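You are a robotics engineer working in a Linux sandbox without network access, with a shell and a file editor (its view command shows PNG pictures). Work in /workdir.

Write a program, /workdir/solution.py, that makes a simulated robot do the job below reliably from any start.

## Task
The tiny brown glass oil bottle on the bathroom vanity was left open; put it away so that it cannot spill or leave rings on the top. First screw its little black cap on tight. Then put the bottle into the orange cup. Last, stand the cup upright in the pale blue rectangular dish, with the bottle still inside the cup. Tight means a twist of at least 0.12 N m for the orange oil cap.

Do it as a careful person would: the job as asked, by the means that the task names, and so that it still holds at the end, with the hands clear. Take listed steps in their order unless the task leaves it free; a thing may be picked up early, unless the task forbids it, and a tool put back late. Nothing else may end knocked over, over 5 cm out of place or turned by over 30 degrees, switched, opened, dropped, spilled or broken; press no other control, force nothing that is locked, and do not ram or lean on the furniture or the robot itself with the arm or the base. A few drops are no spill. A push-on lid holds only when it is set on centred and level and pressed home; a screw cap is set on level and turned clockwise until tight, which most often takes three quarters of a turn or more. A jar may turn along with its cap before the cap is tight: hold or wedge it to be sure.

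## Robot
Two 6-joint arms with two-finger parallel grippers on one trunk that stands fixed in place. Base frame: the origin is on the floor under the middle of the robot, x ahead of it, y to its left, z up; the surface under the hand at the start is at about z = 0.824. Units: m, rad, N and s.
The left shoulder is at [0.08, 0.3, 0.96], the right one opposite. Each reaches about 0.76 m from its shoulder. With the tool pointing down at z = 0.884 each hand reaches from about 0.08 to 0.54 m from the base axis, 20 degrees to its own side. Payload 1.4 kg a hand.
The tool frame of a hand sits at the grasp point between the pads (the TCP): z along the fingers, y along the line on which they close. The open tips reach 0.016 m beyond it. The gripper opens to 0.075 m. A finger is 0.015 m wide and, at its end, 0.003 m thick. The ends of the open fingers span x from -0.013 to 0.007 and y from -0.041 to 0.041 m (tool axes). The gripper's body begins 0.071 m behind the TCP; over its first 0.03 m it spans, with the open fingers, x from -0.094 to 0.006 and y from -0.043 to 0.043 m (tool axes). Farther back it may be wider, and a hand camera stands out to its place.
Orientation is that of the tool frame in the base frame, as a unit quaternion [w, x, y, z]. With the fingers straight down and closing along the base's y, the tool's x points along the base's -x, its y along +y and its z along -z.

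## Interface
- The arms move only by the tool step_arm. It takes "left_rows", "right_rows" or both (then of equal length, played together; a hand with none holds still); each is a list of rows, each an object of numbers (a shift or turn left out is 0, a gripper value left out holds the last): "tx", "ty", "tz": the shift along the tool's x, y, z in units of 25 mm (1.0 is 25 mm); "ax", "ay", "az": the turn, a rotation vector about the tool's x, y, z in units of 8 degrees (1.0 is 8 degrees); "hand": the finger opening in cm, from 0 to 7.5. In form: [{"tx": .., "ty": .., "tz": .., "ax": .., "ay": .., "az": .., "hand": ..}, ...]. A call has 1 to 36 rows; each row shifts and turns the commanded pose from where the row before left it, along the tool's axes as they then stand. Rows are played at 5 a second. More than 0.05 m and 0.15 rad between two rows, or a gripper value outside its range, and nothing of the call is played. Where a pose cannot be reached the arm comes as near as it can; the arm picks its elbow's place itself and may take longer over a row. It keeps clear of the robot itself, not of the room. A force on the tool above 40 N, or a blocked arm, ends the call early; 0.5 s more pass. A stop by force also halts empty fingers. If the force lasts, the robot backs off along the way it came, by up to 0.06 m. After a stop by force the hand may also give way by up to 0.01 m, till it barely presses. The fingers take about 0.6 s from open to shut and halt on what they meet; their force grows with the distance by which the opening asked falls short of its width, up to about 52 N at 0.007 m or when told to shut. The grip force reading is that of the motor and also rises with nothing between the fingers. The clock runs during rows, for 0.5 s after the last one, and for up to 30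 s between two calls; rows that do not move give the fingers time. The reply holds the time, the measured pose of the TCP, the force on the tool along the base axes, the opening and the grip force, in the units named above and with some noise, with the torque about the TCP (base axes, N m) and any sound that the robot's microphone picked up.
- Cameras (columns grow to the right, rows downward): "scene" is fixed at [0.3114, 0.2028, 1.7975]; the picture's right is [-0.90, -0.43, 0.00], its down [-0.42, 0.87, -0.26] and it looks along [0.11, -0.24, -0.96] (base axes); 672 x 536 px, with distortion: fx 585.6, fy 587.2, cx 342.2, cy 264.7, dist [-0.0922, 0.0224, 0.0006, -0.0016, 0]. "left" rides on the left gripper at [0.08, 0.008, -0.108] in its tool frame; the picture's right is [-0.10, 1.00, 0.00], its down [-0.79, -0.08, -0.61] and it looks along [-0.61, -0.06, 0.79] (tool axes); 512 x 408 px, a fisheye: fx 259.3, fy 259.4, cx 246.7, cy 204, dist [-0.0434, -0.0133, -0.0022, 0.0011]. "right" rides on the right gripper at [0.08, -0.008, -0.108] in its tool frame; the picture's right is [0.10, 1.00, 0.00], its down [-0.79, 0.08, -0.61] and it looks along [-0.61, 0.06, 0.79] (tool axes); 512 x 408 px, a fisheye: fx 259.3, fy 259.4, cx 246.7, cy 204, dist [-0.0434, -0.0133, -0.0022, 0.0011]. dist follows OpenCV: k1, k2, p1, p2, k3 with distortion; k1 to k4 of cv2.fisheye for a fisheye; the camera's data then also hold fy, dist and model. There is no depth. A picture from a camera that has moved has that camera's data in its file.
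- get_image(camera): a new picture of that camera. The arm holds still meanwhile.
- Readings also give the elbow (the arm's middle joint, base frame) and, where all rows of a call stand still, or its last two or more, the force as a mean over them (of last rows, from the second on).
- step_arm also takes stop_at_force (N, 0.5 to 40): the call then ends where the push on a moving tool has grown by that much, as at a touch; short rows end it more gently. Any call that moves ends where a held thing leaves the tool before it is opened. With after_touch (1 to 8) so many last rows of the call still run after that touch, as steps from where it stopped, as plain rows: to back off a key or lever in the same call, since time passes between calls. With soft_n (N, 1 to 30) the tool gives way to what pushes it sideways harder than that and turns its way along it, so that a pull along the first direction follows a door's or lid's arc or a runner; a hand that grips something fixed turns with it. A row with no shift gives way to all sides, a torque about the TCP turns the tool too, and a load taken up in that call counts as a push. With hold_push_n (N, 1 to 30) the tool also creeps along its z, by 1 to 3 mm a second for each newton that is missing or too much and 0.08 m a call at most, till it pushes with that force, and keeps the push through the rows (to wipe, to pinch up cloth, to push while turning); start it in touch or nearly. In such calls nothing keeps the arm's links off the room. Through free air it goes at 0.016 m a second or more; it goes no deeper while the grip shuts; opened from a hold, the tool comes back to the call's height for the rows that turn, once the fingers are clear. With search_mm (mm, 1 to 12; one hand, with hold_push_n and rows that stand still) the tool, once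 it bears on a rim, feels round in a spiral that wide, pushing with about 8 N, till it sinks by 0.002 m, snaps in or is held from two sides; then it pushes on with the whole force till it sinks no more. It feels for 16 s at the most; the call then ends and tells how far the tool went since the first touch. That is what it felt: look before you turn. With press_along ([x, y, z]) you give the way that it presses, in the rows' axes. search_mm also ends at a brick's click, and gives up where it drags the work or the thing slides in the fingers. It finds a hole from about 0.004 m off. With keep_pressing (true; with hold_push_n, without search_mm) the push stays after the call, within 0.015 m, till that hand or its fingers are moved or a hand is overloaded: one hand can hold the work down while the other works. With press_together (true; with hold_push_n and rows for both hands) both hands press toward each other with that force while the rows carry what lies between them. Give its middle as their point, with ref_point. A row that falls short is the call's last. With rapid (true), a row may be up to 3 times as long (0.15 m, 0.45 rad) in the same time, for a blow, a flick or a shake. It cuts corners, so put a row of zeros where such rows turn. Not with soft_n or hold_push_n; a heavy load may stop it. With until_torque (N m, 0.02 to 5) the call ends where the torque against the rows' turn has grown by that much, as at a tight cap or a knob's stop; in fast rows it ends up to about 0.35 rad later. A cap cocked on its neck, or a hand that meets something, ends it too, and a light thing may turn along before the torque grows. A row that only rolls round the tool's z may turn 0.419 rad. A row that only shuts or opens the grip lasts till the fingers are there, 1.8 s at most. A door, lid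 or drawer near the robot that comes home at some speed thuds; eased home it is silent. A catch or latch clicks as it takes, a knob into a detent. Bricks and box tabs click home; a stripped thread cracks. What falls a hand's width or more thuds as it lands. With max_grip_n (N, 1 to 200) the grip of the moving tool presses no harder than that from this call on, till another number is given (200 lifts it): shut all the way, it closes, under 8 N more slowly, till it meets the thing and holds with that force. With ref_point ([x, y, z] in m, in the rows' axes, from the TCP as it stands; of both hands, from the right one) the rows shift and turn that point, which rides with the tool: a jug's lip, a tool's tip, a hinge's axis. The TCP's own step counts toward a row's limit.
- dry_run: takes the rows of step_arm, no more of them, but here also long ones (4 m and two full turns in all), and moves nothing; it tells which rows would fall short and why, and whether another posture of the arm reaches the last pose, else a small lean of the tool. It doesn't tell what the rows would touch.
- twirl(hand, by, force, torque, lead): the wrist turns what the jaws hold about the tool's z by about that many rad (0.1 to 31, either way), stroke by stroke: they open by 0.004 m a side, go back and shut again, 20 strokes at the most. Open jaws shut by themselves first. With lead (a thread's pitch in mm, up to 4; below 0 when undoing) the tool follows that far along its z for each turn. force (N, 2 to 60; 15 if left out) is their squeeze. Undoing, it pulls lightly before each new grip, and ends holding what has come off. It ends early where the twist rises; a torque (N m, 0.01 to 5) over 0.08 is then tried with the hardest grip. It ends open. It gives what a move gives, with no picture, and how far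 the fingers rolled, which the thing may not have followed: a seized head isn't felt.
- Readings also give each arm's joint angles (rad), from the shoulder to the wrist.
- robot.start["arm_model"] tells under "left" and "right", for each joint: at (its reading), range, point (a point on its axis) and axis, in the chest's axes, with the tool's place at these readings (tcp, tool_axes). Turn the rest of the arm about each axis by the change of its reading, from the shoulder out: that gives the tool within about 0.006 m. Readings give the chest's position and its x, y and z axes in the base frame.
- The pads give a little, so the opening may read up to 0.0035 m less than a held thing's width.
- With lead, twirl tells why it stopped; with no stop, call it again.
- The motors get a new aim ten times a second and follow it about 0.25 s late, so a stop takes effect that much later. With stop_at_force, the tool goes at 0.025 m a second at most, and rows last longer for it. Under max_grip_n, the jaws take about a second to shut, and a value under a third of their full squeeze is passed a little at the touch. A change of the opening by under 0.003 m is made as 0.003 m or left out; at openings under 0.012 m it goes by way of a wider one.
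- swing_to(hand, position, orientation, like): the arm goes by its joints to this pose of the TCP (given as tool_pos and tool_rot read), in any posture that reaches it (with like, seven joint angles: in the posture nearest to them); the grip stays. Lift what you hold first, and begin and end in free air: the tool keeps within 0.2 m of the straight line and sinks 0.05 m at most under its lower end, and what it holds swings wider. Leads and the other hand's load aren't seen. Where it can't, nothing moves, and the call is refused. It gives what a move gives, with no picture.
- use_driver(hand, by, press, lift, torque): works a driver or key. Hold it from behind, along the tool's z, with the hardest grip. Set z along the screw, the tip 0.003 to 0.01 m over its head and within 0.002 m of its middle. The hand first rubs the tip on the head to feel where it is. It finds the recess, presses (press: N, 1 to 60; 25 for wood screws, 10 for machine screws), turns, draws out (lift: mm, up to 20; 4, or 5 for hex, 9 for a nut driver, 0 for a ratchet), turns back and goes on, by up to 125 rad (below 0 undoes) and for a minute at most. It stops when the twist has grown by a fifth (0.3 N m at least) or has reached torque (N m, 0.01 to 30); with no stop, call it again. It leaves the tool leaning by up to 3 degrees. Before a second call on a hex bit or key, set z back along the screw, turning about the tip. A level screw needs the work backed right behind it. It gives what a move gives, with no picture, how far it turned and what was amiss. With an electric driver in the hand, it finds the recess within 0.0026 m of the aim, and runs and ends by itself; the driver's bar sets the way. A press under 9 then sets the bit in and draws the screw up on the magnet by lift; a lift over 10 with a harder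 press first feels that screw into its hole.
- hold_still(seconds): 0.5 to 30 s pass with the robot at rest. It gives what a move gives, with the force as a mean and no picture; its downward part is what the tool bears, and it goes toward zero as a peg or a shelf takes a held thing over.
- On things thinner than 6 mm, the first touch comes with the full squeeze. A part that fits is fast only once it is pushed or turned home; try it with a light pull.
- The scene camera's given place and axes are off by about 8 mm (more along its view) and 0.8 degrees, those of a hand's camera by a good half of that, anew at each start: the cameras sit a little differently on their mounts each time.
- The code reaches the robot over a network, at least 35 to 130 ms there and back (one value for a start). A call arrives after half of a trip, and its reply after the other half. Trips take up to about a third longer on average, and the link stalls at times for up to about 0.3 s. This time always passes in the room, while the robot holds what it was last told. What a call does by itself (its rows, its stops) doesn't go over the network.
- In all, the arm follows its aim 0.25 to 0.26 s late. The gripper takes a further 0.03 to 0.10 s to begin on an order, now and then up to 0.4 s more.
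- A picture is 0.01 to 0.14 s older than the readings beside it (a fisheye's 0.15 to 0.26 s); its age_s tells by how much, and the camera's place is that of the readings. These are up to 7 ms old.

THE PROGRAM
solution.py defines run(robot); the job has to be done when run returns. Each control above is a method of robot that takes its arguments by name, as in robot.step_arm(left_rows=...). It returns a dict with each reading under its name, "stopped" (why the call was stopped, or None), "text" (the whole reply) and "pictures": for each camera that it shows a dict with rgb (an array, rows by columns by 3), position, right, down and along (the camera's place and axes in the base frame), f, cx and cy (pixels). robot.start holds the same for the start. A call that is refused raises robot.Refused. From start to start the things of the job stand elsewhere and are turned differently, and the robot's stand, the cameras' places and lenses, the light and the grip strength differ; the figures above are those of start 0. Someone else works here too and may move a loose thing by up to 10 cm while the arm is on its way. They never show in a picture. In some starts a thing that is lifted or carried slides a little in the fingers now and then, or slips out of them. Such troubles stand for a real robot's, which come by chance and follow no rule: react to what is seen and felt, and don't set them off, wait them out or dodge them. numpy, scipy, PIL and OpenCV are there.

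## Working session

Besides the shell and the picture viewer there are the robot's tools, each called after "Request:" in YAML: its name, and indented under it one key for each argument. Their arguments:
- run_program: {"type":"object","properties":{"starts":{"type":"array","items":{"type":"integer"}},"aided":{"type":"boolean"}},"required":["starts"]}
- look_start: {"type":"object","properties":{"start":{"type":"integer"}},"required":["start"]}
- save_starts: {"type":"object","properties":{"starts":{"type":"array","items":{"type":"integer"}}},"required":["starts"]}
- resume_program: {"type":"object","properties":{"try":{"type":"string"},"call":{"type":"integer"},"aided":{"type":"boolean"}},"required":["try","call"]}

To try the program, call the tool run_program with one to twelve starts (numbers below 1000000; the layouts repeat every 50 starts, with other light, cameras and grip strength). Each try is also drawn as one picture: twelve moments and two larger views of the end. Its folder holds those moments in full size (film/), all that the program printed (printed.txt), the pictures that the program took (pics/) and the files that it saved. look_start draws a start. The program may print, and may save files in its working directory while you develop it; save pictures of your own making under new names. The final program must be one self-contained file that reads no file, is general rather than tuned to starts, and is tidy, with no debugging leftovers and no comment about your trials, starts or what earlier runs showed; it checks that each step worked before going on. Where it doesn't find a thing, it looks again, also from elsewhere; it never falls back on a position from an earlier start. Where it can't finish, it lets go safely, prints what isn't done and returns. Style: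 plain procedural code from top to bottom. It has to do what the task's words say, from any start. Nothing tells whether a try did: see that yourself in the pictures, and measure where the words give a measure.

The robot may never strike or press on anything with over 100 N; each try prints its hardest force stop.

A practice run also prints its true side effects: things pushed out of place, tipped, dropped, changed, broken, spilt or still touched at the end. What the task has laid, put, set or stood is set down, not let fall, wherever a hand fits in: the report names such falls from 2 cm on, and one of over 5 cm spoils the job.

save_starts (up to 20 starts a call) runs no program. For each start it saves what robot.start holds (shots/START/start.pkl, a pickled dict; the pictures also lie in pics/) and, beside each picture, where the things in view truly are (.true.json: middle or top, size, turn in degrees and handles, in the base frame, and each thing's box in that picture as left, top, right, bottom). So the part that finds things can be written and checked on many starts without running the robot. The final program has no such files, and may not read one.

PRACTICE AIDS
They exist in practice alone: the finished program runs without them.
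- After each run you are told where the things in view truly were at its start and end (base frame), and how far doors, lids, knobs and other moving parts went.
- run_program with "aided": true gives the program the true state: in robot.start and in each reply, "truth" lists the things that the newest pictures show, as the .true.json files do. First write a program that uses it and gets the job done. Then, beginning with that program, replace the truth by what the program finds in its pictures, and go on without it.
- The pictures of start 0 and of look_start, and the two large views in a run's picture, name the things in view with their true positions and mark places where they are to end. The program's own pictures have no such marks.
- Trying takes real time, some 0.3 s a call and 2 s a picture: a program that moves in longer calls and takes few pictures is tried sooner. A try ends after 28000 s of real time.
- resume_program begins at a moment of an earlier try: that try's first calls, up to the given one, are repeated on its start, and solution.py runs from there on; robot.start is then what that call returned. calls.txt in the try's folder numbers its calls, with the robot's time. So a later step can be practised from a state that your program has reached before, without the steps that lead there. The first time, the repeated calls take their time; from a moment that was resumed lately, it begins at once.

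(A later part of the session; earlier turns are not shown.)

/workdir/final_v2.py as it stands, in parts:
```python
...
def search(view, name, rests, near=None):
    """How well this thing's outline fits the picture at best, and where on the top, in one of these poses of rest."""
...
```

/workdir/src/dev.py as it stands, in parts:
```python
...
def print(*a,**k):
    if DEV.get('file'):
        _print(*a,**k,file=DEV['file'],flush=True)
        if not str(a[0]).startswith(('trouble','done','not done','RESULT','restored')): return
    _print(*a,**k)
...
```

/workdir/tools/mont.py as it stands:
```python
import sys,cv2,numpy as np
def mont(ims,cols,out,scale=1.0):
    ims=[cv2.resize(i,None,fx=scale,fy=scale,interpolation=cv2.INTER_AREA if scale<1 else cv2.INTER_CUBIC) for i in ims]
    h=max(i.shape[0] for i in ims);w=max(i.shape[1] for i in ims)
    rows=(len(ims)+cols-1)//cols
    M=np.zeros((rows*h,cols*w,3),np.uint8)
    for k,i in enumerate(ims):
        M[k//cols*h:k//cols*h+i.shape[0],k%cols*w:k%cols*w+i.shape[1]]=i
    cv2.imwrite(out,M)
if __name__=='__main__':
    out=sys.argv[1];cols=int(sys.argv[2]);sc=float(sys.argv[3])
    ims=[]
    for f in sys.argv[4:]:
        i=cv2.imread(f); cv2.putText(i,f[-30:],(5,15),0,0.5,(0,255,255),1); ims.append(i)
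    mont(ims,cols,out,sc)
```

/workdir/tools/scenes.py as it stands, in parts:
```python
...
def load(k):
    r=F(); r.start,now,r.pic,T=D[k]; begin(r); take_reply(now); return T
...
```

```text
truly, at the start (base frame, m): orange oil bottle middle [0.5, -0.029, 0.858], turned -103.0 degrees; orange cup middle [0.573, 0.078, 0.872], turned 61.0 degrees; soap dish middle [0.395, -0.161, 0.839], turned 119.0 degrees; curling iron middle [0.508, -0.426, 0.843], turned -45.0 degrees; hair dryer cord middle [0.432, -0.472, 0.927]; curling iron clamp middle [0.542, -0.46, 0.861], turned to -0.0 degrees (shut 0.0, open 20.0); curling iron cord middle [0.525, -0.377, 0.719]; water spray trigger middle [0.607, -0.345, 0.96], turned to -0.0 degrees (shut 0.0, open 22.0); water spray bottle middle [0.636, -0.362, 0.917], turned -120.0 degrees; toilet flush lever middle [0.439, -0.553, 0.728], turned to -0.0 degrees (shut 0.0, open 32.0); orange oil cap middle [0.643, 0.134, 0.837], turned -45.0 degrees; beard wash bottle middle [0.716, -0.33, 0.899], turned -155.0 degrees; beard wash pump middle [0.713, -0.324, 0.997], slid to -0.0 (shut 0.0, open 0.014); cold sink handle middle [0.776, -0.233, 0.888], turned to 0.0 degrees (shut 0.0, open 70.0); curling iron plug middle [0.737, -0.391, 1.07], turned -135.0 degrees; sink stopper middle [0.704, -0.093, 0.711], slid to 0.0 (shut 0.0, open 0.006)
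truly, at the end (base frame, m): orange oil bottle middle [0.405, -0.168, 0.867], turned -106.0 degrees; orange cup middle [0.398, -0.161, 0.877], turned 48.0 degrees; soap dish middle [0.395, -0.161, 0.839], turned 119.0 degrees; orange oil cap middle [0.405, -0.168, 0.896], turned -75.0 degrees; coil hair tie middle [0.401, -0.465, 0.974], turned 35.0 degrees; curling iron switch middle [0.465, -0.383, 0.866], slid to 0.0 (shut 0.0, open 0.012); hair dryer cord middle [0.432, -0.472, 0.927]; fuchsia lipstick middle [0.378, -0.52, 0.995], turned -45.0 degrees; fuchsia lipstick cap middle [0.378, -0.52, 1.02], turned -45.0 degrees; glass ring dish middle [0.453, -0.516, 0.985], turned -45.0 degrees; coil hair tie middle [0.393, -0.566, 0.974], turned -5.0 degrees; curling iron middle [0.508, -0.426, 0.843], turned -45.0 degrees; water spray trigger middle [0.607, -0.345, 0.96], turned to -0.0 degrees (shut 0.0, open 22.0); curling iron clamp middle [0.542, -0.46, 0.861], turned to -0.0 degrees (shut 0.0, open 20.0); black claw clip middle [0.444, -0.606, 0.989], turned -30.0 degrees; coil hair tie middle [0.503, -0.574, 0.974], turned -45.0 degrees
truly, parts that move: curling iron clamp turns from 0 (shut) to 20 (open) degrees: -0 at the start, -0 to -0 on the way, -0 at the end; water spray trigger turns from 0 (shut) to 22 (open) degrees: -0 at the start, -0 to -0 on the way, -0 at the end; toilet flush lever turns from 0 (shut) to 32 (open) degrees: -0 at the start, -0 to -0 on the way, -0 at the end; beard wash pump slides from 0 (shut) to 14 (open) mm: -0 at the start, -0 to -0 on the way, -0 at the end; cold sink handle turns from 0 (shut) to 70 (open) degrees: 0 at the start, 0 to 0 on the way, 0 at the end; sink stopper slides from 0 (shut) to 6 (open) mm: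 0 at the start, 0 to 0 on the way, 0 at the end; curling iron switch slides from 0 (shut) to 12 (open) mm: 0 at the start, 0 to 0 on the way, 0 at the end; hand soap pump slides from 0 (shut) to 14 (open) mm: -0 at the start, -0 to -0 on the way, -0 at the end
trouble: something has been moved
done: the capped bottle stands in the cup, and the cup in the dish

start 630739: the program ran to its end; ended at 864 s after 509 calls; force stops 0; side effects: soap cup tipped; soap cup was dropped, not set down; picture: runs/037_start630739/film.png
truly, at the start (base frame, m): orange oil bottle middle [0.475, 0.03, 0.858], turned -100.0 degrees; orange cup middle [0.526, 0.124, 0.872], turned 129.0 degrees; soap dish middle [0.393, -0.147, 0.839], turned -52.0 degrees; curling iron switch middle [0.429, -0.347, 0.866], slid to 0.0 (shut 0.0, open 0.012); curling iron middle [0.473, -0.391, 0.843], turned -45.0 degrees; water spray trigger middle [0.572, -0.31, 0.96], turned to -0.0 degrees (shut 0.0, open 22.0); hair dryer cord middle [0.397, -0.437, 0.927]; curling iron cord middle [0.489, -0.341, 0.719]; curling iron clamp middle [0.506, -0.424, 0.861], turned to -0.0 degrees (shut 0.0, open 20.0); water spray bottle middle [0.601, -0.327, 0.917], turned -120.0 degrees; orange oil cap middle [0.608, 0.17, 0.837], turned -45.0 degrees; glass ring dish middle [0.417, -0.481, 0.985], turned -45.0 degrees; fuchsia lipstick cap middle [0.343, -0.484, 1.02], turned -45.0 degrees; beard wash bottle middle [0.681, -0.295, 0.899], turned -155.0 degrees; beard wash pump middle [0.678, -0.288, 0.997], slid to -0.0 (shut 0.0, open 0.014); coil hair tie middle [0.358, -0.53, 0.974], turned -5.0 degrees
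truly, at the end (base frame, m): orange oil bottle middle [0.651, -0.082, 0.723], turned -113.0 degrees; orange cup middle [0.643, -0.082, 0.737], turned 64.0 degrees; soap dish middle [0.393, -0.148, 0.839], turned -51.0 degrees; coil hair tie middle [0.366, -0.429, 0.974], turned 35.0 degrees; fuchsia lipstick middle [0.343, -0.484, 0.995], turned -45.0 degrees; hair dryer cord middle [0.397, -0.437, 0.927]; fuchsia lipstick cap middle [0.343, -0.484, 1.02], turned -45.0 degrees; curling iron switch middle [0.429, -0.347, 0.866], slid to 0.0 (shut 0.0, open 0.012); glass ring dish middle [0.417, -0.481, 0.985], turned -45.0 degrees; coil hair tie middle [0.358, -0.53, 0.974], turned -5.0 degrees; curling iron middle [0.473, -0.391, 0.843], turned -45.0 degrees; curling iron clamp middle [0.506, -0.424, 0.861], turned to -0.0 degrees (shut 0.0, open 20.0); black claw clip middle [0.409, -0.57, 0.989], turned -30.0 degrees; water spray trigger middle [0.572, -0.31, 0.96], turned to -0.0 degrees (shut 0.0, open 22.0); coil hair tie middle [0.468, -0.539, 0.974], turned -45.0 degrees; black claw clip jaw middle [0.397, -0.59, 0.985], turned to -0.0 degrees (shut 0.0, open 45.0)
truly, parts that move: curling iron switch slides from 0 (shut) to 12 (open) mm: 0 at the start, 0 to 0 on the way, 0 at the end; water spray trigger turns from 0 (shut) to 22 (open) degrees: -0 at the start, -0 to -0 on the way, -0 at the end; curling iron clamp turns from 0 (shut) to 20 (open) degrees: -0 at the start, -0 to -0 on the way, -0 at the end; beard wash pump slides from 0 (shut) to 14 (open) mm: -0 at the start, -0 to -0 on the way, -0 at the end; toilet flush lever turns from 0 (shut) to 32 (open) degrees: -0 at the start, -0 to -0 on the way, -0 at the end; black claw clip jaw turns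 from 0 (shut) to 45 (open) degrees: -0 at the start, -0 to -0 on the way, -0 at the end; sink stopper slides from 0 (shut) to 6 (open) mm: 0 at the start, 0 to 0.2 on the way, 0.2 at the end; cold sink handle turns from 0 (shut) to 70 (open) degrees: 0 at the start, 0 to 0 on the way, 0 at the end
trouble: not to be seen on the top: cup
trouble: not to be seen on the top: cup
trouble: not to be seen on the top: cup
trouble: not to be seen on the top: cup
trouble: not to be seen on the top: cup
trouble: not to be seen on the top: cup
trouble: not to be seen on the top: cup
trouble: not to be seen on the top: cup
trouble: not to be seen on the top: cup
trouble: not to be seen on the top: cup
not done: cup in dish

start 721342: the program ran to its end; ended at 486 s after 254 calls; force stops 0; side effects: none; picture: runs/037_start721342/film.png
truly, at the start (base frame, m): orange oil bottle middle [0.435, -0.06, 0.858], turned 51.0 degrees; orange cup middle [0.507, 0.028, 0.872], turned 114.0 degrees; soap dish middle [0.471, -0.235, 0.839], turned 119.0 degrees; curling iron middle [0.508, -0.426, 0.843], turned -45.0 degrees; hair dryer cord middle [0.432, -0.472, 0.927]; coil hair tie middle [0.401, -0.465, 0.974], turned 35.0 degrees; curling iron clamp middle [0.542, -0.46, 0.861], turned to -0.0 degrees (shut 0.0, open 20.0); curling iron cord middle [0.525, -0.377, 0.719]; water spray trigger middle [0.607, -0.345, 0.96], turned to -0.0 degrees (shut 0.0, open 22.0); glass ring dish middle [0.453, -0.516, 0.985], turned -45.0 degrees; fuchsia lipstick middle [0.378, -0.52, 0.995], turned -45.0 degrees; water spray bottle middle [0.636, -0.362, 0.917], turned -120.0 degrees; fuchsia lipstick cap middle [0.378, -0.52, 1.02], turned -45.0 degrees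; coil hair tie middle [0.393, -0.566, 0.974], turned -5.0 degrees; toilet flush lever middle [0.439, -0.553, 0.728], turned to -0.0 degrees (shut 0.0, open 32.0); orange oil cap middle [0.643, 0.134, 0.837], turned -45.0 degrees
truly, at the end (base frame, m): orange oil bottle middle [0.476, -0.24, 0.867], turned 37.0 degrees; orange cup middle [0.474, -0.234, 0.877], turned 86.0 degrees; soap dish middle [0.471, -0.235, 0.839], turned 119.0 degrees; coil hair tie middle [0.401, -0.465, 0.974], turned 35.0 degrees; orange oil cap middle [0.476, -0.24, 0.896], turned -136.0 degrees; curling iron switch middle [0.465, -0.383, 0.866], slid to 0.0 (shut 0.0, open 0.012); hair dryer cord middle [0.432, -0.472, 0.927]; fuchsia lipstick middle [0.378, -0.52, 0.995], turned -45.0 degrees; fuchsia lipstick cap middle [0.378, -0.52, 1.02], turned -45.0 degrees; glass ring dish middle [0.453, -0.516, 0.985], turned -45.0 degrees; coil hair tie middle [0.393, -0.566, 0.974], turned -5.0 degrees; curling iron middle [0.508, -0.426, 0.843], turned -45.0 degrees; curling iron clamp middle [0.542, -0.46, 0.861], turned to -0.0 degrees (shut 0.0, open 20.0); water spray trigger middle [0.607, -0.345, 0.96], turned to -0.0 degrees (shut 0.0, open 22.0); black claw clip middle [0.444, -0.606, 0.989], turned -30.0 degrees; perfume bottle middle [0.442, -0.491, 1.247], turned -135.0 degrees
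truly, parts that move: curling iron clamp turns from 0 (shut) to 20 (open) degrees: -0 at the start, -0 to -0 on the way, -0 at the end; water spray trigger turns from 0 (shut) to 22 (open) degrees: -0 at the start, -0 to -0 on the way, -0 at the end; toilet flush lever turns from 0 (shut) to 32 (open) degrees: -0 at the start, -0 to -0 on the way, -0 at the end; black claw clip jaw turns from 0 (shut) to 45 (open) degrees: -0 at the start, -0 to -0 on the way, -0 at the end; curling iron switch slides from 0 (shut) to 12 (open) mm: 0 at the start, 0 to 0 on the way, 0 at the end; sink stopper slides from 0 (shut) to 6 (open) mm: 0 at the start, 0 to 0 on the way, 0 at the end; beard wash pump slides from 0 (shut) to 14 (open) mm: -0 at the start, -0 to -0 on the way, -0 at the end; cold sink handle turns from 0 (shut) to 70 (open) degrees: 0 at the start, 0 to 0 on the way, 0 at the end
done: the capped bottle stands in the cup, and the cup in the dish

start 187397: the program ran to its end; ended at 505 s after 270 calls; force stops 0; side effects: none; picture: runs/037_start187397/film.png
truly, at the start (base frame, m): orange oil bottle middle [0.425, -0.028, 0.858], turned 169.0 degrees; orange cup middle [0.522, 0.106, 0.872], turned -148.0 degrees; soap dish middle [0.462, -0.155, 0.839], turned 140.0 degrees; curling iron middle [0.508, -0.355, 0.843], turned -45.0 degrees; hair dryer cord middle [0.432, -0.401, 0.927]; coil hair tie middle [0.401, -0.394, 0.974], turned 35.0 degrees; curling iron clamp middle [0.542, -0.389, 0.861], turned to -0.0 degrees (shut 0.0, open 20.0); curling iron cord middle [0.525, -0.306, 0.719]; water spray trigger middle [0.607, -0.275, 0.96], turned to -0.0 degrees (shut 0.0, open 22.0); fuchsia lipstick middle [0.378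, -0.449, 0.995], turned -45.0 degrees; glass ring dish middle [0.453, -0.445, 0.985], turned -45.0 degrees; water spray bottle middle [0.636, -0.291, 0.917], turned -120.0 degrees; fuchsia lipstick cap middle [0.378, -0.449, 1.02], turned -45.0 degrees; orange oil cap middle [0.643, 0.205, 0.837], turned -45.0 degrees; coil hair tie middle [0.393, -0.495, 0.974], turned -5.0 degrees; toilet flush lever middle [0.439, -0.482, 0.728], turned to -0.0 degrees (shut 0.0, open 32.0)
truly, at the end (base frame, m): orange oil bottle middle [0.463, -0.153, 0.867], turned 164.0 degrees; orange cup middle [0.46, -0.15, 0.877], turned -165.0 degrees; soap dish middle [0.462, -0.155, 0.839], turned 140.0 degrees; coil hair tie middle [0.401, -0.394, 0.974], turned 35.0 degrees; fuchsia lipstick middle [0.378, -0.449, 0.995], turned -45.0 degrees; fuchsia lipstick cap middle [0.378, -0.449, 1.02], turned -45.0 degrees; hair dryer cord middle [0.432, -0.401, 0.927]; curling iron switch middle [0.465, -0.312, 0.866], slid to 0.0 (shut 0.0, open 0.012); coil hair tie middle [0.393, -0.495, 0.974], turned -5.0 degrees; glass ring dish middle [0.453, -0.445, 0.985], turned -45.0 degrees; orange oil cap middle [0.463, -0.153, 0.896], turned -138.0 degrees; curling iron middle [0.508, -0.355, 0.843], turned -45.0 degrees; black claw clip middle [0.444, -0.535, 0.989], turned -30.0 degrees; black claw clip jaw middle [0.433, -0.554, 0.985], turned to -0.0 degrees (shut 0.0, open 45.0); curling iron clamp middle [0.542, -0.389, 0.861], turned to -0.0 degrees (shut 0.0, open 20.0); coil hair tie middle [0.503, -0.503, 0.974], turned -45.0 degrees
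truly, parts that move: curling iron clamp turns from 0 (shut) to 20 (open) degrees: -0 at the start, -0 to -0 on the way, -0 at the end; water spray trigger turns from 0 (shut) to 22 (open) degrees: -0 at the start, -0 to -0 on the way, -0 at the end; toilet flush lever turns from 0 (shut) to 32 (open) degrees: -0 at the start, -0 to -0 on the way, -0 at the end; curling iron switch slides from 0 (shut) to 12 (open) mm: 0 at the start, 0 to 0 on the way, 0 at the end; black claw clip jaw turns from 0 (shut) to 45 (open) degrees: -0 at the start, -0 to -0 on the way, -0 at the end; beard wash pump slides from 0 (shut) to 14 (open) mm: -0 at the start, -0 to -0 on the way, -0 at the end; sink stopper slides from 0 (shut) to 6 (open) mm: 0 at the start, 0 to 0 on the way, 0 at the end; cold sink handle turns from 0 (shut) to 70 (open) degrees: 0 at the start, 0 to 0 on the way, 0 at the end
trouble: the left hand was stopped on its way (stopped in row 8 (left hand): the held thing left the tool; the commanded pose is now the measured one)
done: the capped bottle stands in the cup, and the cup in the dish

start 571125: the program ran to its end; ended at 416 s after 216 calls; force stops 0; side effects: none; picture: runs/037_start571125/film.png
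truly, at the start (base frame, m): orange oil bottle middle [0.438, 0.02, 0.858], turned 121.0 degrees; orange cup middle [0.537, 0.132, 0.872], turned -69.0 degrees; soap dish middle [0.484, -0.172, 0.839], turned -173.0 degrees; curling iron middle [0.508, -0.355, 0.843], turned -45.0 degrees; hair dryer cord middle [0.432, -0.401, 0.927]; coil hair tie middle [0.401, -0.394, 0.974], turned 35.0 degrees; curling iron clamp middle [0.542, -0.389, 0.861], turned to -0.0 degrees (shut 0.0, open 20.0); curling iron cord middle [0.525, -0.306, 0.719]; water spray trigger middle [0.607, -0.275, 0.96], turned to -0.0 degrees (shut 0.0, open 22.0); fuchsia lipstick middle [0.378, -0.449, 0.995], turned -45.0 degrees; glass ring dish middle [0.453, -0.445, 0.985], turned -45.0 degrees; water spray bottle middle [0.636, -0.291, 0.917], turned -120.0 degrees; fuchsia lipstick cap middle [0.378, -0.449, 1.02], turned -45.0 degrees; orange oil cap middle [0.643, 0.205, 0.837], turned -45.0 degrees; coil hair tie middle [0.393, -0.495, 0.974], turned -5.0 degrees; toilet flush lever middle [0.439, -0.482, 0.728], turned to -0.0 degrees (shut 0.0, open 32.0)
truly, at the end (base frame, m): orange oil bottle middle [0.492, -0.183, 0.867], turned 105.0 degrees; orange cup middle [0.485, -0.175, 0.877], turned -95.0 degrees; soap dish middle [0.484, -0.172, 0.839], turned -173.0 degrees; coil hair tie middle [0.401, -0.394, 0.974], turned 35.0 degrees; fuchsia lipstick middle [0.378, -0.449, 0.995], turned -45.0 degrees; fuchsia lipstick cap middle [0.378, -0.449, 1.02], turned -45.0 degrees; hair dryer cord middle [0.432, -0.401, 0.927]; curling iron switch middle [0.465, -0.312, 0.866], slid to 0.0 (shut 0.0, open 0.012); coil hair tie middle [0.393, -0.495, 0.974], turned -5.0 degrees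; glass ring dish middle [0.453, -0.445, 0.985], turned -45.0 degrees; orange oil cap middle [0.492, -0.183, 0.896], turned -135.0 degrees; curling iron middle [0.508, -0.355, 0.843], turned -45.0 degrees; black claw clip middle [0.444, -0.535, 0.989], turned -30.0 degrees; black claw clip jaw middle [0.433, -0.554, 0.985], turned to -0.0 degrees (shut 0.0, open 45.0); curling iron clamp middle [0.542, -0.389, 0.861], turned to -0.0 degrees (shut 0.0, open 20.0); coil hair tie middle [0.503, -0.503, 0.974], turned -45.0 degrees
truly, parts that move: curling iron clamp turns from 0 (shut) to 20 (open) degrees: -0 at the start, -0 to -0 on the way, -0 at the end; water spray trigger turns from 0 (shut) to 22 (open) degrees: -0 at the start, -0 to -0 on the way, -0 at the end; toilet flush lever turns from 0 (shut) to 32 (open) degrees: -0 at the start, -0 to -0 on the way, -0 at the end; black claw clip jaw turns from 0 (shut) to 45 (open) degrees: -0 at the start, -0 to -0 on the way, -0 at the end; curling iron switch slides from 0 (shut) to 12 (open) mm: 0 at the start, 0 to 0 on the way, 0 at the end; hair dryer switch slides from 0 (shut) to 18 (open) mm: 0 at the start, 0 to 0 on the way, 0 at the end; sink stopper slides from 0 (shut) to 6 (open) mm: 0 at the start, 0 to 0 on the way, 0 at the end; beard wash pump slides from 0 (shut) to 14 (open) mm: -0 at the start, -0 to -0 on the way, -0 at the end
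done: the capped bottle stands in the cup, and the cup in the dish

start 926121: the program ran to its end; ended at 538 s after 268 calls; force stops 0; side effects: none; picture: runs/037_start926121/film.png
truly, at the start (base frame, m): orange oil bottle middle [0.447, -0.064, 0.858], turned -122.0 degrees; orange cup middle [0.53, 0.048, 0.872], turned 150.0 degrees; soap dish middle [0.482, -0.26, 0.839], turned -38.0 degrees; curling iron middle [0.508, -0.426, 0.843], turned -45.0 degrees; hair dryer cord middle [0.432, -0.472, 0.927]; coil hair tie middle [0.401, -0.465, 0.974], turned 35.0 degrees; curling iron clamp middle [0.542, -0.46, 0.861], turned to -0.0 degrees (shut 0.0, open 20.0); curling iron cord middle [0.525, -0.377, 0.719]; water spray trigger middle [0.607, -0.345, 0.96], turned to -0.0 degrees (shut 0.0, open 22.0); glass ring dish middle [0.453, -0.516, 0.985], turned -45.0 degrees; fuchsia lipstick middle [0.378, -0.52, 0.995], turned -45.0 degrees; water spray bottle middle [0.636, -0.362, 0.917], turned -120.0 degrees; fuchsia lipstick cap middle [0.378, -0.52, 1.02], turned -45.0 degrees; orange oil cap middle [0.643, 0.134, 0.837], turned -45.0 degrees; toilet flush lever middle [0.439, -0.553, 0.728], turned to -0.0 degrees (shut 0.0, open 32.0); coil hair tie middle [0.503, -0.574, 0.974], turned -45.0 degrees
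truly, at the end (base frame, m): orange oil bottle middle [0.489, -0.263, 0.867], turned -142.0 degrees; orange cup middle [0.484, -0.255, 0.877], turned 121.0 degrees; soap dish middle [0.482, -0.26, 0.839], turned -38.0 degrees; coil hair tie middle [0.401, -0.465, 0.974], turned 35.0 degrees; orange oil cap middle [0.489, -0.263, 0.896], turned -159.0 degrees; curling iron switch middle [0.465, -0.383, 0.866], slid to 0.0 (shut 0.0, open 0.012); hair dryer cord middle [0.432, -0.472, 0.927]; fuchsia lipstick middle [0.378, -0.52, 0.995], turned -45.0 degrees; fuchsia lipstick cap middle [0.378, -0.52, 1.02], turned -45.0 degrees; glass ring dish middle [0.453, -0.516, 0.985], turned -45.0 degrees; coil hair tie middle [0.393, -0.566, 0.974], turned -5.0 degrees; curling iron middle [0.508, -0.426, 0.843], turned -45.0 degrees; water spray trigger middle [0.607, -0.345, 0.96], turned to -0.0 degrees (shut 0.0, open 22.0); curling iron clamp middle [0.542, -0.46, 0.861], turned to -0.0 degrees (shut 0.0, open 20.0); black claw clip middle [0.444, -0.606, 0.989], turned -30.0 degrees; coil hair tie middle [0.503, -0.574, 0.974], turned -45.0 degrees
truly, parts that move: curling iron clamp turns from 0 (shut) to 20 (open) degrees: -0 at the start, -0 to -0 on the way, -0 at the end; water spray trigger turns from 0 (shut) to 22 (open) degrees: -0 at the start, -0 to -0 on the way, -0 at the end; toilet flush lever turns from 0 (shut) to 32 (open) degrees: -0 at the start, -0 to -0 on the way, -0 at the end; curling iron switch slides from 0 (shut) to 12 (open) mm: 0 at the start, 0 to 0 on the way, 0 at the end; sink stopper slides from 0 (shut) to 6 (open) mm: 0 at the start, 0 to 0 on the way, 0 at the end; beard wash pump slides from 0 (shut) to 14 (open) mm: -0 at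 the start, -0 to -0 on the way, -0 at the end; cold sink handle turns from 0 (shut) to 70 (open) degrees: 0 at the start, 0 to 0 on the way, 0 at the end; face mist spray button slides from 0 (shut) to 5 (open) mm: -0 at the start, -0 to -0 on the way, -0 at the end
done: the capped bottle stands in the cup, and the cup in the dish

start 170999: the program ran to its end; ended at 437 s after 225 calls; force stops 0; side effects: none; picture: runs/037_start170999/film.png
truly, at the start (base frame, m): orange oil bottle middle [0.402, -0.014, 0.858], turned -170.0 degrees; orange cup middle [0.466, 0.047, 0.872], turned 5.0 degrees; soap dish middle [0.446, -0.207, 0.839], turned -42.0 degrees; curling iron switch middle [0.429, -0.347, 0.866], slid to 0.0 (shut 0.0, open 0.012); curling iron middle [0.473, -0.391, 0.843], turned -45.0 degrees; water spray trigger middle [0.572, -0.31, 0.96], turned to -0.0 degrees (shut 0.0, open 22.0); hair dryer cord middle [0.397, -0.437, 0.927]; coil hair tie middle [0.366, -0.429, 0.974], turned 35.0 degrees; curling iron cord middle [0.489, -0.341, 0.719]; curling iron clamp middle [0.506, -0.424, 0.861], turned to -0.0 degrees (shut 0.0, open 20.0); water spray bottle middle [0.601, -0.327, 0.917], turned -120.0 degrees; orange oil cap middle [0.608, 0.17, 0.837], turned -45.0 degrees; glass ring dish middle [0.417, -0.481, 0.985], turned -45.0 degrees; fuchsia lipstick middle [0.343, -0.484, 0.995], turned -45.0 degrees; fuchsia lipstick cap middle [0.343, -0.484, 1.02], turned -45.0 degrees; beard wash bottle middle [0.681, -0.295, 0.899], turned -155.0 degrees
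truly, at the end (base frame, m): orange oil bottle middle [0.454, -0.21, 0.867], turned 172.0 degrees; orange cup middle [0.452, -0.208, 0.877], turned -23.0 degrees; soap dish middle [0.446, -0.207, 0.839], turned -42.0 degrees; coil hair tie middle [0.366, -0.429, 0.974], turned 35.0 degrees; fuchsia lipstick middle [0.343, -0.484, 0.995], turned -45.0 degrees; hair dryer cord middle [0.397, -0.437, 0.927]; fuchsia lipstick cap middle [0.343, -0.484, 1.02], turned -45.0 degrees; curling iron switch middle [0.429, -0.347, 0.866], slid to 0.0 (shut 0.0, open 0.012); orange oil cap middle [0.454, -0.21, 0.896], turned -137.0 degrees; glass ring dish middle [0.417, -0.481, 0.985], turned -45.0 degrees; coil hair tie middle [0.358, -0.53, 0.974], turned -5.0 degrees; curling iron middle [0.473, -0.391, 0.843], turned -45.0 degrees; curling iron clamp middle [0.506, -0.424, 0.861], turned to -0.0 degrees (shut 0.0, open 20.0); black claw clip middle [0.409, -0.57, 0.989], turned -30.0 degrees; water spray trigger middle [0.572, -0.31, 0.96], turned to -0.0 degrees (shut 0.0, open 22.0); coil hair tie middle [0.468, -0.539, 0.974], turned -45.0 degrees
truly, parts that move: curling iron switch slides from 0 (shut) to 12 (open) mm: 0 at the start, 0 to 0 on the way, 0 at the end; water spray trigger turns from 0 (shut) to 22 (open) degrees: -0 at the start, -0 to -0 on the way, -0 at the end; curling iron clamp turns from 0 (shut) to 20 (open) degrees: -0 at the start, -0 to -0 on the way, -0 at the end; beard wash pump slides from 0 (shut) to 14 (open) mm: -0 at the start, -0 to -0 on the way, -0 at the end; black claw clip jaw turns from 0 (shut) to 45 (open) degrees: -0 at the start, -0 to -0 on the way, -0 at the end; sink stopper slides from 0 (shut) to 6 (open) mm: 0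 at the start, 0 to 0 on the way, 0 at the end; cold sink handle turns from 0 (shut) to 70 (open) degrees: 0 at the start, 0 to 0 on the way, 0 at the end; face mist spray button slides from 0 (shut) to 5 (open) mm: -0 at the start, -0 to -0 on the way, -0 at the end
done: the capped bottle stands in the cup, and the cup in the dish

start 882531: the program ran to its end; ended at 558 s after 287 calls; force stops 0; side effects: none; picture: runs/037_start882531/film.png
truly, at the start (base frame, m): orange oil bottle middle [0.489, 0.03, 0.858], turned 30.0 degrees; orange cup middle [0.589, 0.168, 0.872], turned 129.0 degrees; soap dish middle [0.485, -0.182, 0.839], turned 41.0 degrees; curling iron middle [0.508, -0.355, 0.843], turned -45.0 degrees; hair dryer cord middle [0.432, -0.401, 0.927]; curling iron clamp middle [0.542, -0.389, 0.861], turned to -0.0 degrees (shut 0.0, open 20.0); curling iron cord middle [0.525, -0.306, 0.719]; water spray trigger middle [0.607, -0.275, 0.96], turned to -0.0 degrees (shut 0.0, open 22.0); fuchsia lipstick middle [0.378, -0.449, 0.995], turned -45.0 degrees; glass ring dish middle [0.453, -0.445, 0.985], turned -45.0 degrees; water spray bottle middle [0.636, -0.291, 0.917], turned -120.0 degrees; fuchsia lipstick cap middle [0.378, -0.449, 1.02], turned -45.0 degrees; orange oil cap middle [0.643, 0.205, 0.837], turned -45.0 degrees; coil hair tie middle [0.393, -0.495, 0.974], turned -5.0 degrees; toilet flush lever middle [0.439, -0.482, 0.728], turned to -0.0 degrees (shut 0.0, open 32.0); coil hair tie middle [0.503, -0.503, 0.974], turned -45.0 degrees
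truly, at the end (base frame, m): orange oil bottle middle [0.485, -0.184, 0.867], turned 18.0 degrees; orange cup middle [0.48, -0.184, 0.877], turned 98.0 degrees; soap dish middle [0.485, -0.182, 0.839], turned 41.0 degrees; coil hair tie middle [0.401, -0.394, 0.974], turned 35.0 degrees; fuchsia lipstick middle [0.378, -0.449, 0.995], turned -45.0 degrees; fuchsia lipstick cap middle [0.378, -0.449, 1.02], turned -45.0 degrees; hair dryer cord middle [0.432, -0.401, 0.927]; curling iron switch middle [0.465, -0.312, 0.866], slid to 0.0 (shut 0.0, open 0.012); coil hair tie middle [0.393, -0.495, 0.974], turned -5.0 degrees; glass ring dish middle [0.453, -0.445, 0.985], turned -45.0 degrees; orange oil cap middle [0.485, -0.184, 0.896], turned -132.0 degrees; curling iron middle [0.508, -0.355, 0.843], turned -45.0 degrees; black claw clip middle [0.444, -0.535, 0.989], turned -30.0 degrees; black claw clip jaw middle [0.433, -0.554, 0.985], turned to -0.0 degrees (shut 0.0, open 45.0); coil hair tie middle [0.503, -0.503, 0.974], turned -45.0 degrees; curling iron clamp middle [0.542, -0.389, 0.861], turned to -0.0 degrees (shut 0.0, open 20.0)
truly, parts that move: curling iron clamp turns from 0 (shut) to 20 (open) degrees: -0 at the start, -0 to -0 on the way, -0 at the end; water spray trigger turns from 0 (shut) to 22 (open) degrees: -0 at the start, -0 to -0 on the way, -0 at the end; toilet flush lever turns from 0 (shut) to 32 (open) degrees: -0 at the start, -0 to -0 on the way, -0 at the end; black claw clip jaw turns from 0 (shut) to 45 (open) degrees: -0 at the start, -0 to -0 on the way, -0 at the end; curling iron switch slides from 0 (shut) to 12 (open) mm: 0 at the start, 0 to 0 on the way, 0 at the end; beard wash pump slides from 0 (shut) to 14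 (open) mm: -0 at the start, -0 to -0 on the way, -0 at the end; sink stopper slides from 0 (shut) to 6 (open) mm: 0 at the start, 0 to 0 on the way, 0 at the end; cold sink handle turns from 0 (shut) to 70 (open) degrees: 0 at the start, 0 to 0 on the way, 0 at the end
done: the capped bottle stands in the cup, and the cup in the dish

start 829793: the program ran to its end; ended at 444 s after 219 calls; force stops 0; side effects: none; picture: runs/037_start829793/film.png
truly, at the start (base frame, m): orange oil bottle middle [0.439, 0.057, 0.858], turned 18.0 degrees; orange cup middle [0.558, 0.155, 0.872], turned -140.0 degrees; soap dish middle [0.463, -0.163, 0.839], turned 130.0 degrees; curling iron middle [0.508, -0.355, 0.843], turned -45.0 degrees; hair dryer cord middle [0.432, -0.401, 0.927]; coil hair tie middle [0.401, -0.394, 0.974], turned 35.0 degrees; curling iron clamp middle [0.542, -0.389, 0.861], turned to -0.0 degrees (shut 0.0, open 20.0); curling iron cord middle [0.525, -0.306, 0.719]; water spray trigger middle [0.607, -0.275, 0.96], turned to -0.0 degrees (shut 0.0, open 22.0); fuchsia lipstick middle [0.378, -0.449, 0.995], turned -45.0 degrees; glass ring dish middle [0.453, -0.445, 0.985], turned -45.0 degrees; water spray bottle middle [0.636, -0.291, 0.917], turned -120.0 degrees; fuchsia lipstick cap middle [0.378, -0.449, 1.02], turned -45.0 degrees; orange oil cap middle [0.643, 0.205, 0.837], turned -45.0 degrees; coil hair tie middle [0.393, -0.495, 0.974], turned -5.0 degrees; toilet flush lever middle [0.439, -0.482, 0.728], turned to -0.0 degrees (shut 0.0, open 32.0)
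truly, at the end (base frame, m): orange oil bottle middle [0.466, -0.171, 0.867], turned 2.0 degrees; orange cup middle [0.461, -0.165, 0.877], turned -173.0 degrees; soap dish middle [0.463, -0.163, 0.839], turned 130.0 degrees; coil hair tie middle [0.401, -0.394, 0.974], turned 35.0 degrees; fuchsia lipstick middle [0.378, -0.449, 0.995], turned -45.0 degrees; fuchsia lipstick cap middle [0.378, -0.449, 1.02], turned -45.0 degrees; hair dryer cord middle [0.432, -0.401, 0.927]; curling iron switch middle [0.465, -0.312, 0.866], slid to 0.0 (shut 0.0, open 0.012); coil hair tie middle [0.393, -0.495, 0.974], turned -5.0 degrees; glass ring dish middle [0.453, -0.445, 0.985], turned -45.0 degrees; orange oil cap middle [0.466, -0.171, 0.896], turned -83.0 degrees; curling iron middle [0.508, -0.355, 0.843], turned -45.0 degrees; black claw clip middle [0.444, -0.535, 0.989], turned -30.0 degrees; black claw clip jaw middle [0.433, -0.554, 0.985], turned to -0.0 degrees (shut 0.0, open 45.0); hair dryer switch middle [0.2, -0.615, 1.021], slid to 0.0 (shut 0.0, open 0.018); coil hair tie middle [0.503, -0.503, 0.974], turned -45.0 degrees
truly, parts that move: curling iron clamp turns from 0 (shut) to 20 (open) degrees: -0 at the start, -0 to -0 on the way, -0 at the end; water spray trigger turns from 0 (shut) to 22 (open) degrees: -0 at the start, -0 to -0 on the way, -0 at the end; toilet flush lever turns from 0 (shut) to 32 (open) degrees: -0 at the start, -0 to -0 on the way, -0 at the end; curling iron switch slides from 0 (shut) to 12 (open) mm: 0 at the start, 0 to 0 on the way, 0 at the end; black claw clip jaw turns from 0 (shut) to 45 (open) degrees: -0 at the start, -0 to -0 on the way, -0 at the end; sink stopper slides from 0 (shut) to 6 (open) mm: 0 at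 the start, 0 to 0 on the way, 0 at the end; beard wash pump slides from 0 (shut) to 14 (open) mm: -0 at the start, -0 to -0 on the way, -0 at the end; cold sink handle turns from 0 (shut) to 70 (open) degrees: 0 at the start, 0 to 0 on the way, 0 at the end
done: the capped bottle stands in the cup, and the cup in the dish
```

```bash
cd /workdir; ls runs/037_start630739 runs/037_start630739/film; ls runs/037_start630739/pics | grep png | tr '\n' ' ' | cut -c1-1500; echo; sed -n '150,260p' runs/037_start630739/calls.txt | cut -c1-130
```

```text
runs/037_start630739:
calls.txt
film
film.png
pics
printed.txt
solution.py

runs/037_start630739/film:
00_0s.png
01_35s.png
02_94s.png
03_137s.png
04_224s.png
05_368s.png
06_410s.png
07_501s.png
08_582s.png
09_667s.png
10_787s.png
11_864s.png
000_left.png 000_right.png 000_scene.png 004_scene.png 005_scene.png 008_left.png 014_left.png 018_left.png 025_right.png 028_right.png 032_right.png 034_scene.png 035_scene.png 036_scene.png 042_right.png 043_scene.png 048_right.png 053_right.png 058_right.png 061_right.png 070_right.png 077_right.png 078_scene.png 083_right.png 086_right.png 090_right.png 095_left.png 096_scene.png 101_left.png 105_left.png 110_left.png 114_left.png 117_left.png 202_scene.png 203_scene.png 204_scene.png 208_left.png 209_scene.png 213_left.png 217_left.png 224_left.png 227_left.png 230_left.png 233_left.png 234_scene.png 236_left.png 248_scene.png 249_scene.png 254_right.png 255_scene.png 260_right.png 264_right.png 268_right.png 273_right.png 275_right.png 276_scene.png 279_right.png 281_right.png 284_right.png 286_right.png 287_scene.png 294_scene.png 297_left.png 301_left.png 305_right.png 309_left.png 315_left.png 320_right.png 322_scene.png 325_left.png 329_left.png 333_right.png 337_left.png 342_left.png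 346_right.png 348_scene.png 351_left.png 356_left.png 360_right.png 365_left.png 370_left.png 374_right.png 376_scene.png 379_left.png 383_left.png 387_right.png 391_left.png 395_left.png 400_right.png 402_scene.png 405_left.png 409_left.png 413_right.png 417_left.png 421_left.png 426_right.png 428_scene.png 431_left.png 435_left.png 439_right.png 443_left.png 447_left.png 451_right.png 454_scene.png 457_left.png 461_left.png 465_right.png 469_left.png 473_left.png 477_right.png 480_sc

150 299.8 s step_arm
151 301.5 s step_arm
152 304.7 s step_arm
153 306.2 s step_arm
154 307.4 s step_arm
155 310.8 s step_arm
156 314.2 s step_arm
157 317.7 s step_arm
158 321.1 s step_arm
159 322.7 s step_arm
160 325.8 s step_arm
161 327.2 s step_arm
162 329.0 s step_arm
163 332.1 s step_arm
164 333.5 s step_arm
165 336.4 s step_arm
166 340.4 s step_arm
167 340.6 s get_image
168 341.5 s get_image
169 341.6 s get_image
170 344.2 s step_arm
171 347.1 s step_arm
172 347.9 s step_arm
173 348.0 s get_image
174 348.2 s get_image
175 350.4 s step_arm
176 353.9 s step_arm
177 354.7 s step_arm
178 354.8 s get_image
179 356.4 s step_arm
180 359.8 s step_arm
181 360.6 s step_arm
182 360.8 s get_image
183 364.3 s step_arm
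184 367.8 s step_arm
185 369.4 s step_arm
186 370.4 s step_arm
187 371.3 s step_arm
188 371.4 s get_image
189 373.0 s step_arm
190 373.9 s step_arm
191 374.0 s get_image
192 376.9 s step_arm
193 377.8 s step_arm
194 377.9 s get_image
195 380.5 s step_arm
196 381.3 s step_arm
197 381.4 s get_image
198 381.7 s get_image
199 383.2 s step_arm
200 383.3 s get_image
201 386.9 s step_arm
202 390.4 s step_arm
203 392.4 s step_arm
204 394.4 s step_arm
205 395.9 s step_arm
206 399.3 s step_arm
207 402.7 s step_arm
208 404.1 s step_arm
209 406.4 s step_arm
210 409.2 s step_arm
211 409.4 s get_image
212 410.1 s get_image
213 411.7 s step_arm
214 416.0 s step_arm
215 416.8 s step_arm
216 417.6 s step_arm
217 417.7 s get_image
218 417.9 s get_image
219 420.1 s step_arm
220 423.5 s step_arm
221 426.9 s step_arm
222 427.7 s step_arm
223 427.8 s get_image
224 430.2 s step_arm
225 433.6 s step_arm
226 434.4 s step_arm
227 434.5 s get_image
228 436.4 s step_arm
229 437.5 s step_arm
230 438.3 s step_arm
231 438.4 s get_image
232 442.3 s step_arm
233 443.2 s step_arm
234 444.0 s step_arm
235 444.1 s get_image
236 445.0 s step_arm
237 445.1 s get_image
238 445.5 s get_image
239 448.4 s step_arm
240 449.2 s step_arm
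241 449.4 s get_image
242 450.4 s step_arm
243 450.6 s get_image
244 454.8 s step_arm
245 455.6 s step_arm
246 455.7 s get_image
247 457.0 s step_arm
248 457.1 s get_image
249 457.9 s get_image
250 460.1 s step_arm
251 463.6 s step_arm
252 467.0 s step_arm
253 468.4 s step_arm
254 471.1 s step_arm
255 473.3 s step_arm
256 473.5 s get_image
257 476.8 s step_arm
258 477.7 s step_arm
259 477.8 s get_image
260 480.4 s step_arm
```

View /workdir/runs/037_start630739/film.png

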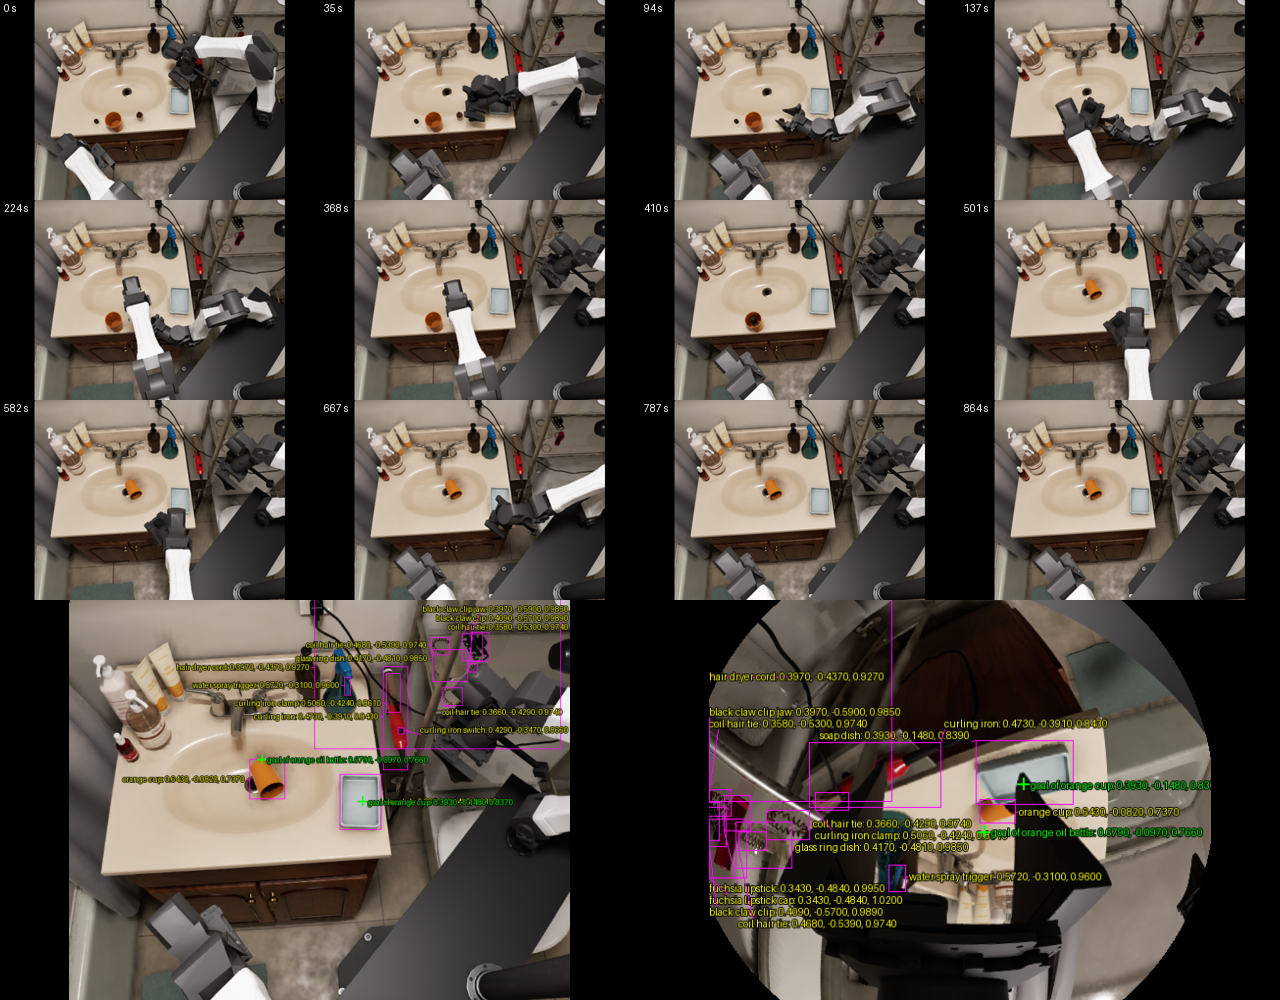

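```bash
cd /workdir/runs/037_start630739/pics && python3 ../../../tools/mont.py /tmp/f1.png 4 0.62 264_right.png 268_right.png 273_right.png 275_right.png 279_right.png 281_right.png 284_right.png 286_right.png && python3 ../../../tools/mont.py /tmp/f2.png 3 0.75 276_scene.png 287_scene.png 294_scene.png; for f in 268 273 275 279 281 284 286; do python3 -c "
import json;d=json.load(open('${f}_right.json'));print($f,d['position'],d['along'])"; done
```

```text
268 [0.434, 0.024, 0.9243] [0.6863, 0.7086, -0.1638]
273 [0.2927, -0.0415, 0.9212] [0.9631, 0.2133, -0.1641]
275 [0.2927, -0.0415, 0.9212] [0.9631, 0.2133, -0.1642]
279 [0.2901, -0.0435, 0.9502] [0.963, 0.2098, -0.1695]
281 [0.2901, -0.0435, 0.9503] [0.963, 0.2099, -0.1693]
284 [0.2825, -0.209, 0.9487] [0.8731, 0.4627, -0.1538]
286 [0.2825, -0.209, 0.9487] [0.8731, 0.4626, -0.1538]
```

View /tmp/f1.png

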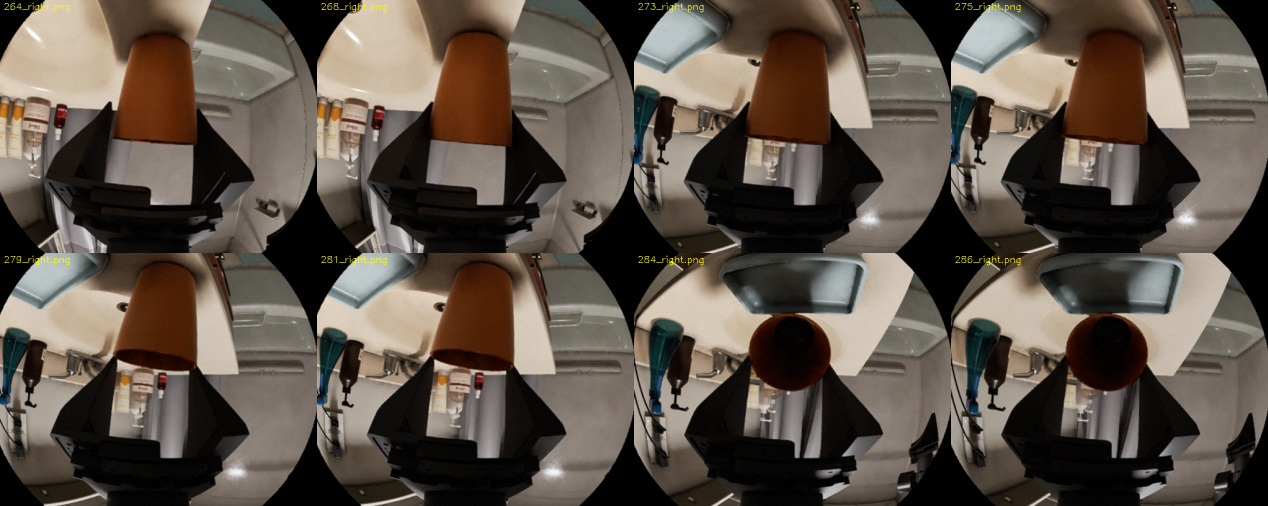

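View /tmp/f2.png

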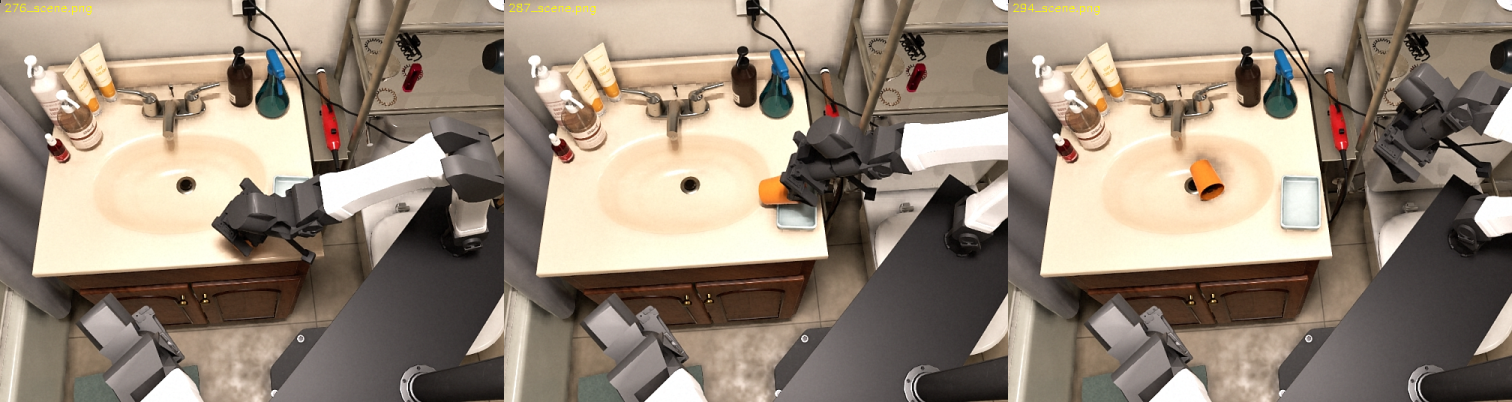

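Request:
save_starts:
  starts: [630739]

```text
shots/630739: start.pkl, pics/000_scene.true.json, pics/000_right.true.json, pics/000_left.true.json
```

```bash
cd /workdir; rm -rf src_v2; cp -r src src_v2; cat runs/037_start630739/pics/273_right.json | tr -d '\n ' | cut -c1-600; echo; python3 - <<'E'
import glob,re,collections
C=collections.Counter()
for f in sorted(glob.glob('/workdir/runs/0[23]*/dev.txt')):
    if int(f.split('/')[-2][:3])<24: continue
    L=open(f).read().split('\n'); grip=None; incarry=False; seq=[]
    for l in L:
        m=re.match(r"> grasp \['(\w+)', '(\w+)'",l)
        if m: hand,grip=m.groups()
        if l.startswith('> '):
            if incarry and seq: C[grip0,''.join(seq)]+=1
            incarry=l.startswith('> carry'); seq=[]; grip0=grip
        m=re.match(r" pic\d+ (\w+) (.*)\|",l)
        if incarry and m:
            th={'cup':'cup','cap':'cap'}.get(grip,'bottle')
            if m.group(1)=='scene': seq.append('s'); continue
            k=re.search(th+r":(\S+)",m.group(2)); seq.append('?' if not k else 'x' if k.group(1).endswith('!') else 'o')
for k,v in sorted(C.items()): print(k,v)
E
```

```text
{"position":[0.2927,-0.0415,0.9212],"right":[-0.2331,0.966,-0.1122],"down":[0.1346,0.1463,0.98],"along":[0.9631,0.2133,-0.1641],"f":259.3,"cx":246.7,"cy":204.0,"fy":259.4,"dist":[-0.0434,-0.0133,-0.0022,0.0011],"model":"fisheye","age_s":0.243}

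('cup', 'o') 9
('cup', 'oo') 31
('cup', 'oos') 96
('lying', 'o') 1
('lying', 'xxxx') 1
('swivel', 'oo') 1
('top', 'o') 4
('top', 'oo') 30
('top', 'ooso') 33
('waist', '??') 1
('waist', '??o') 1
('waist', '?xo') 1
('waist', 'oo') 14
('waist', 'xx') 1
```

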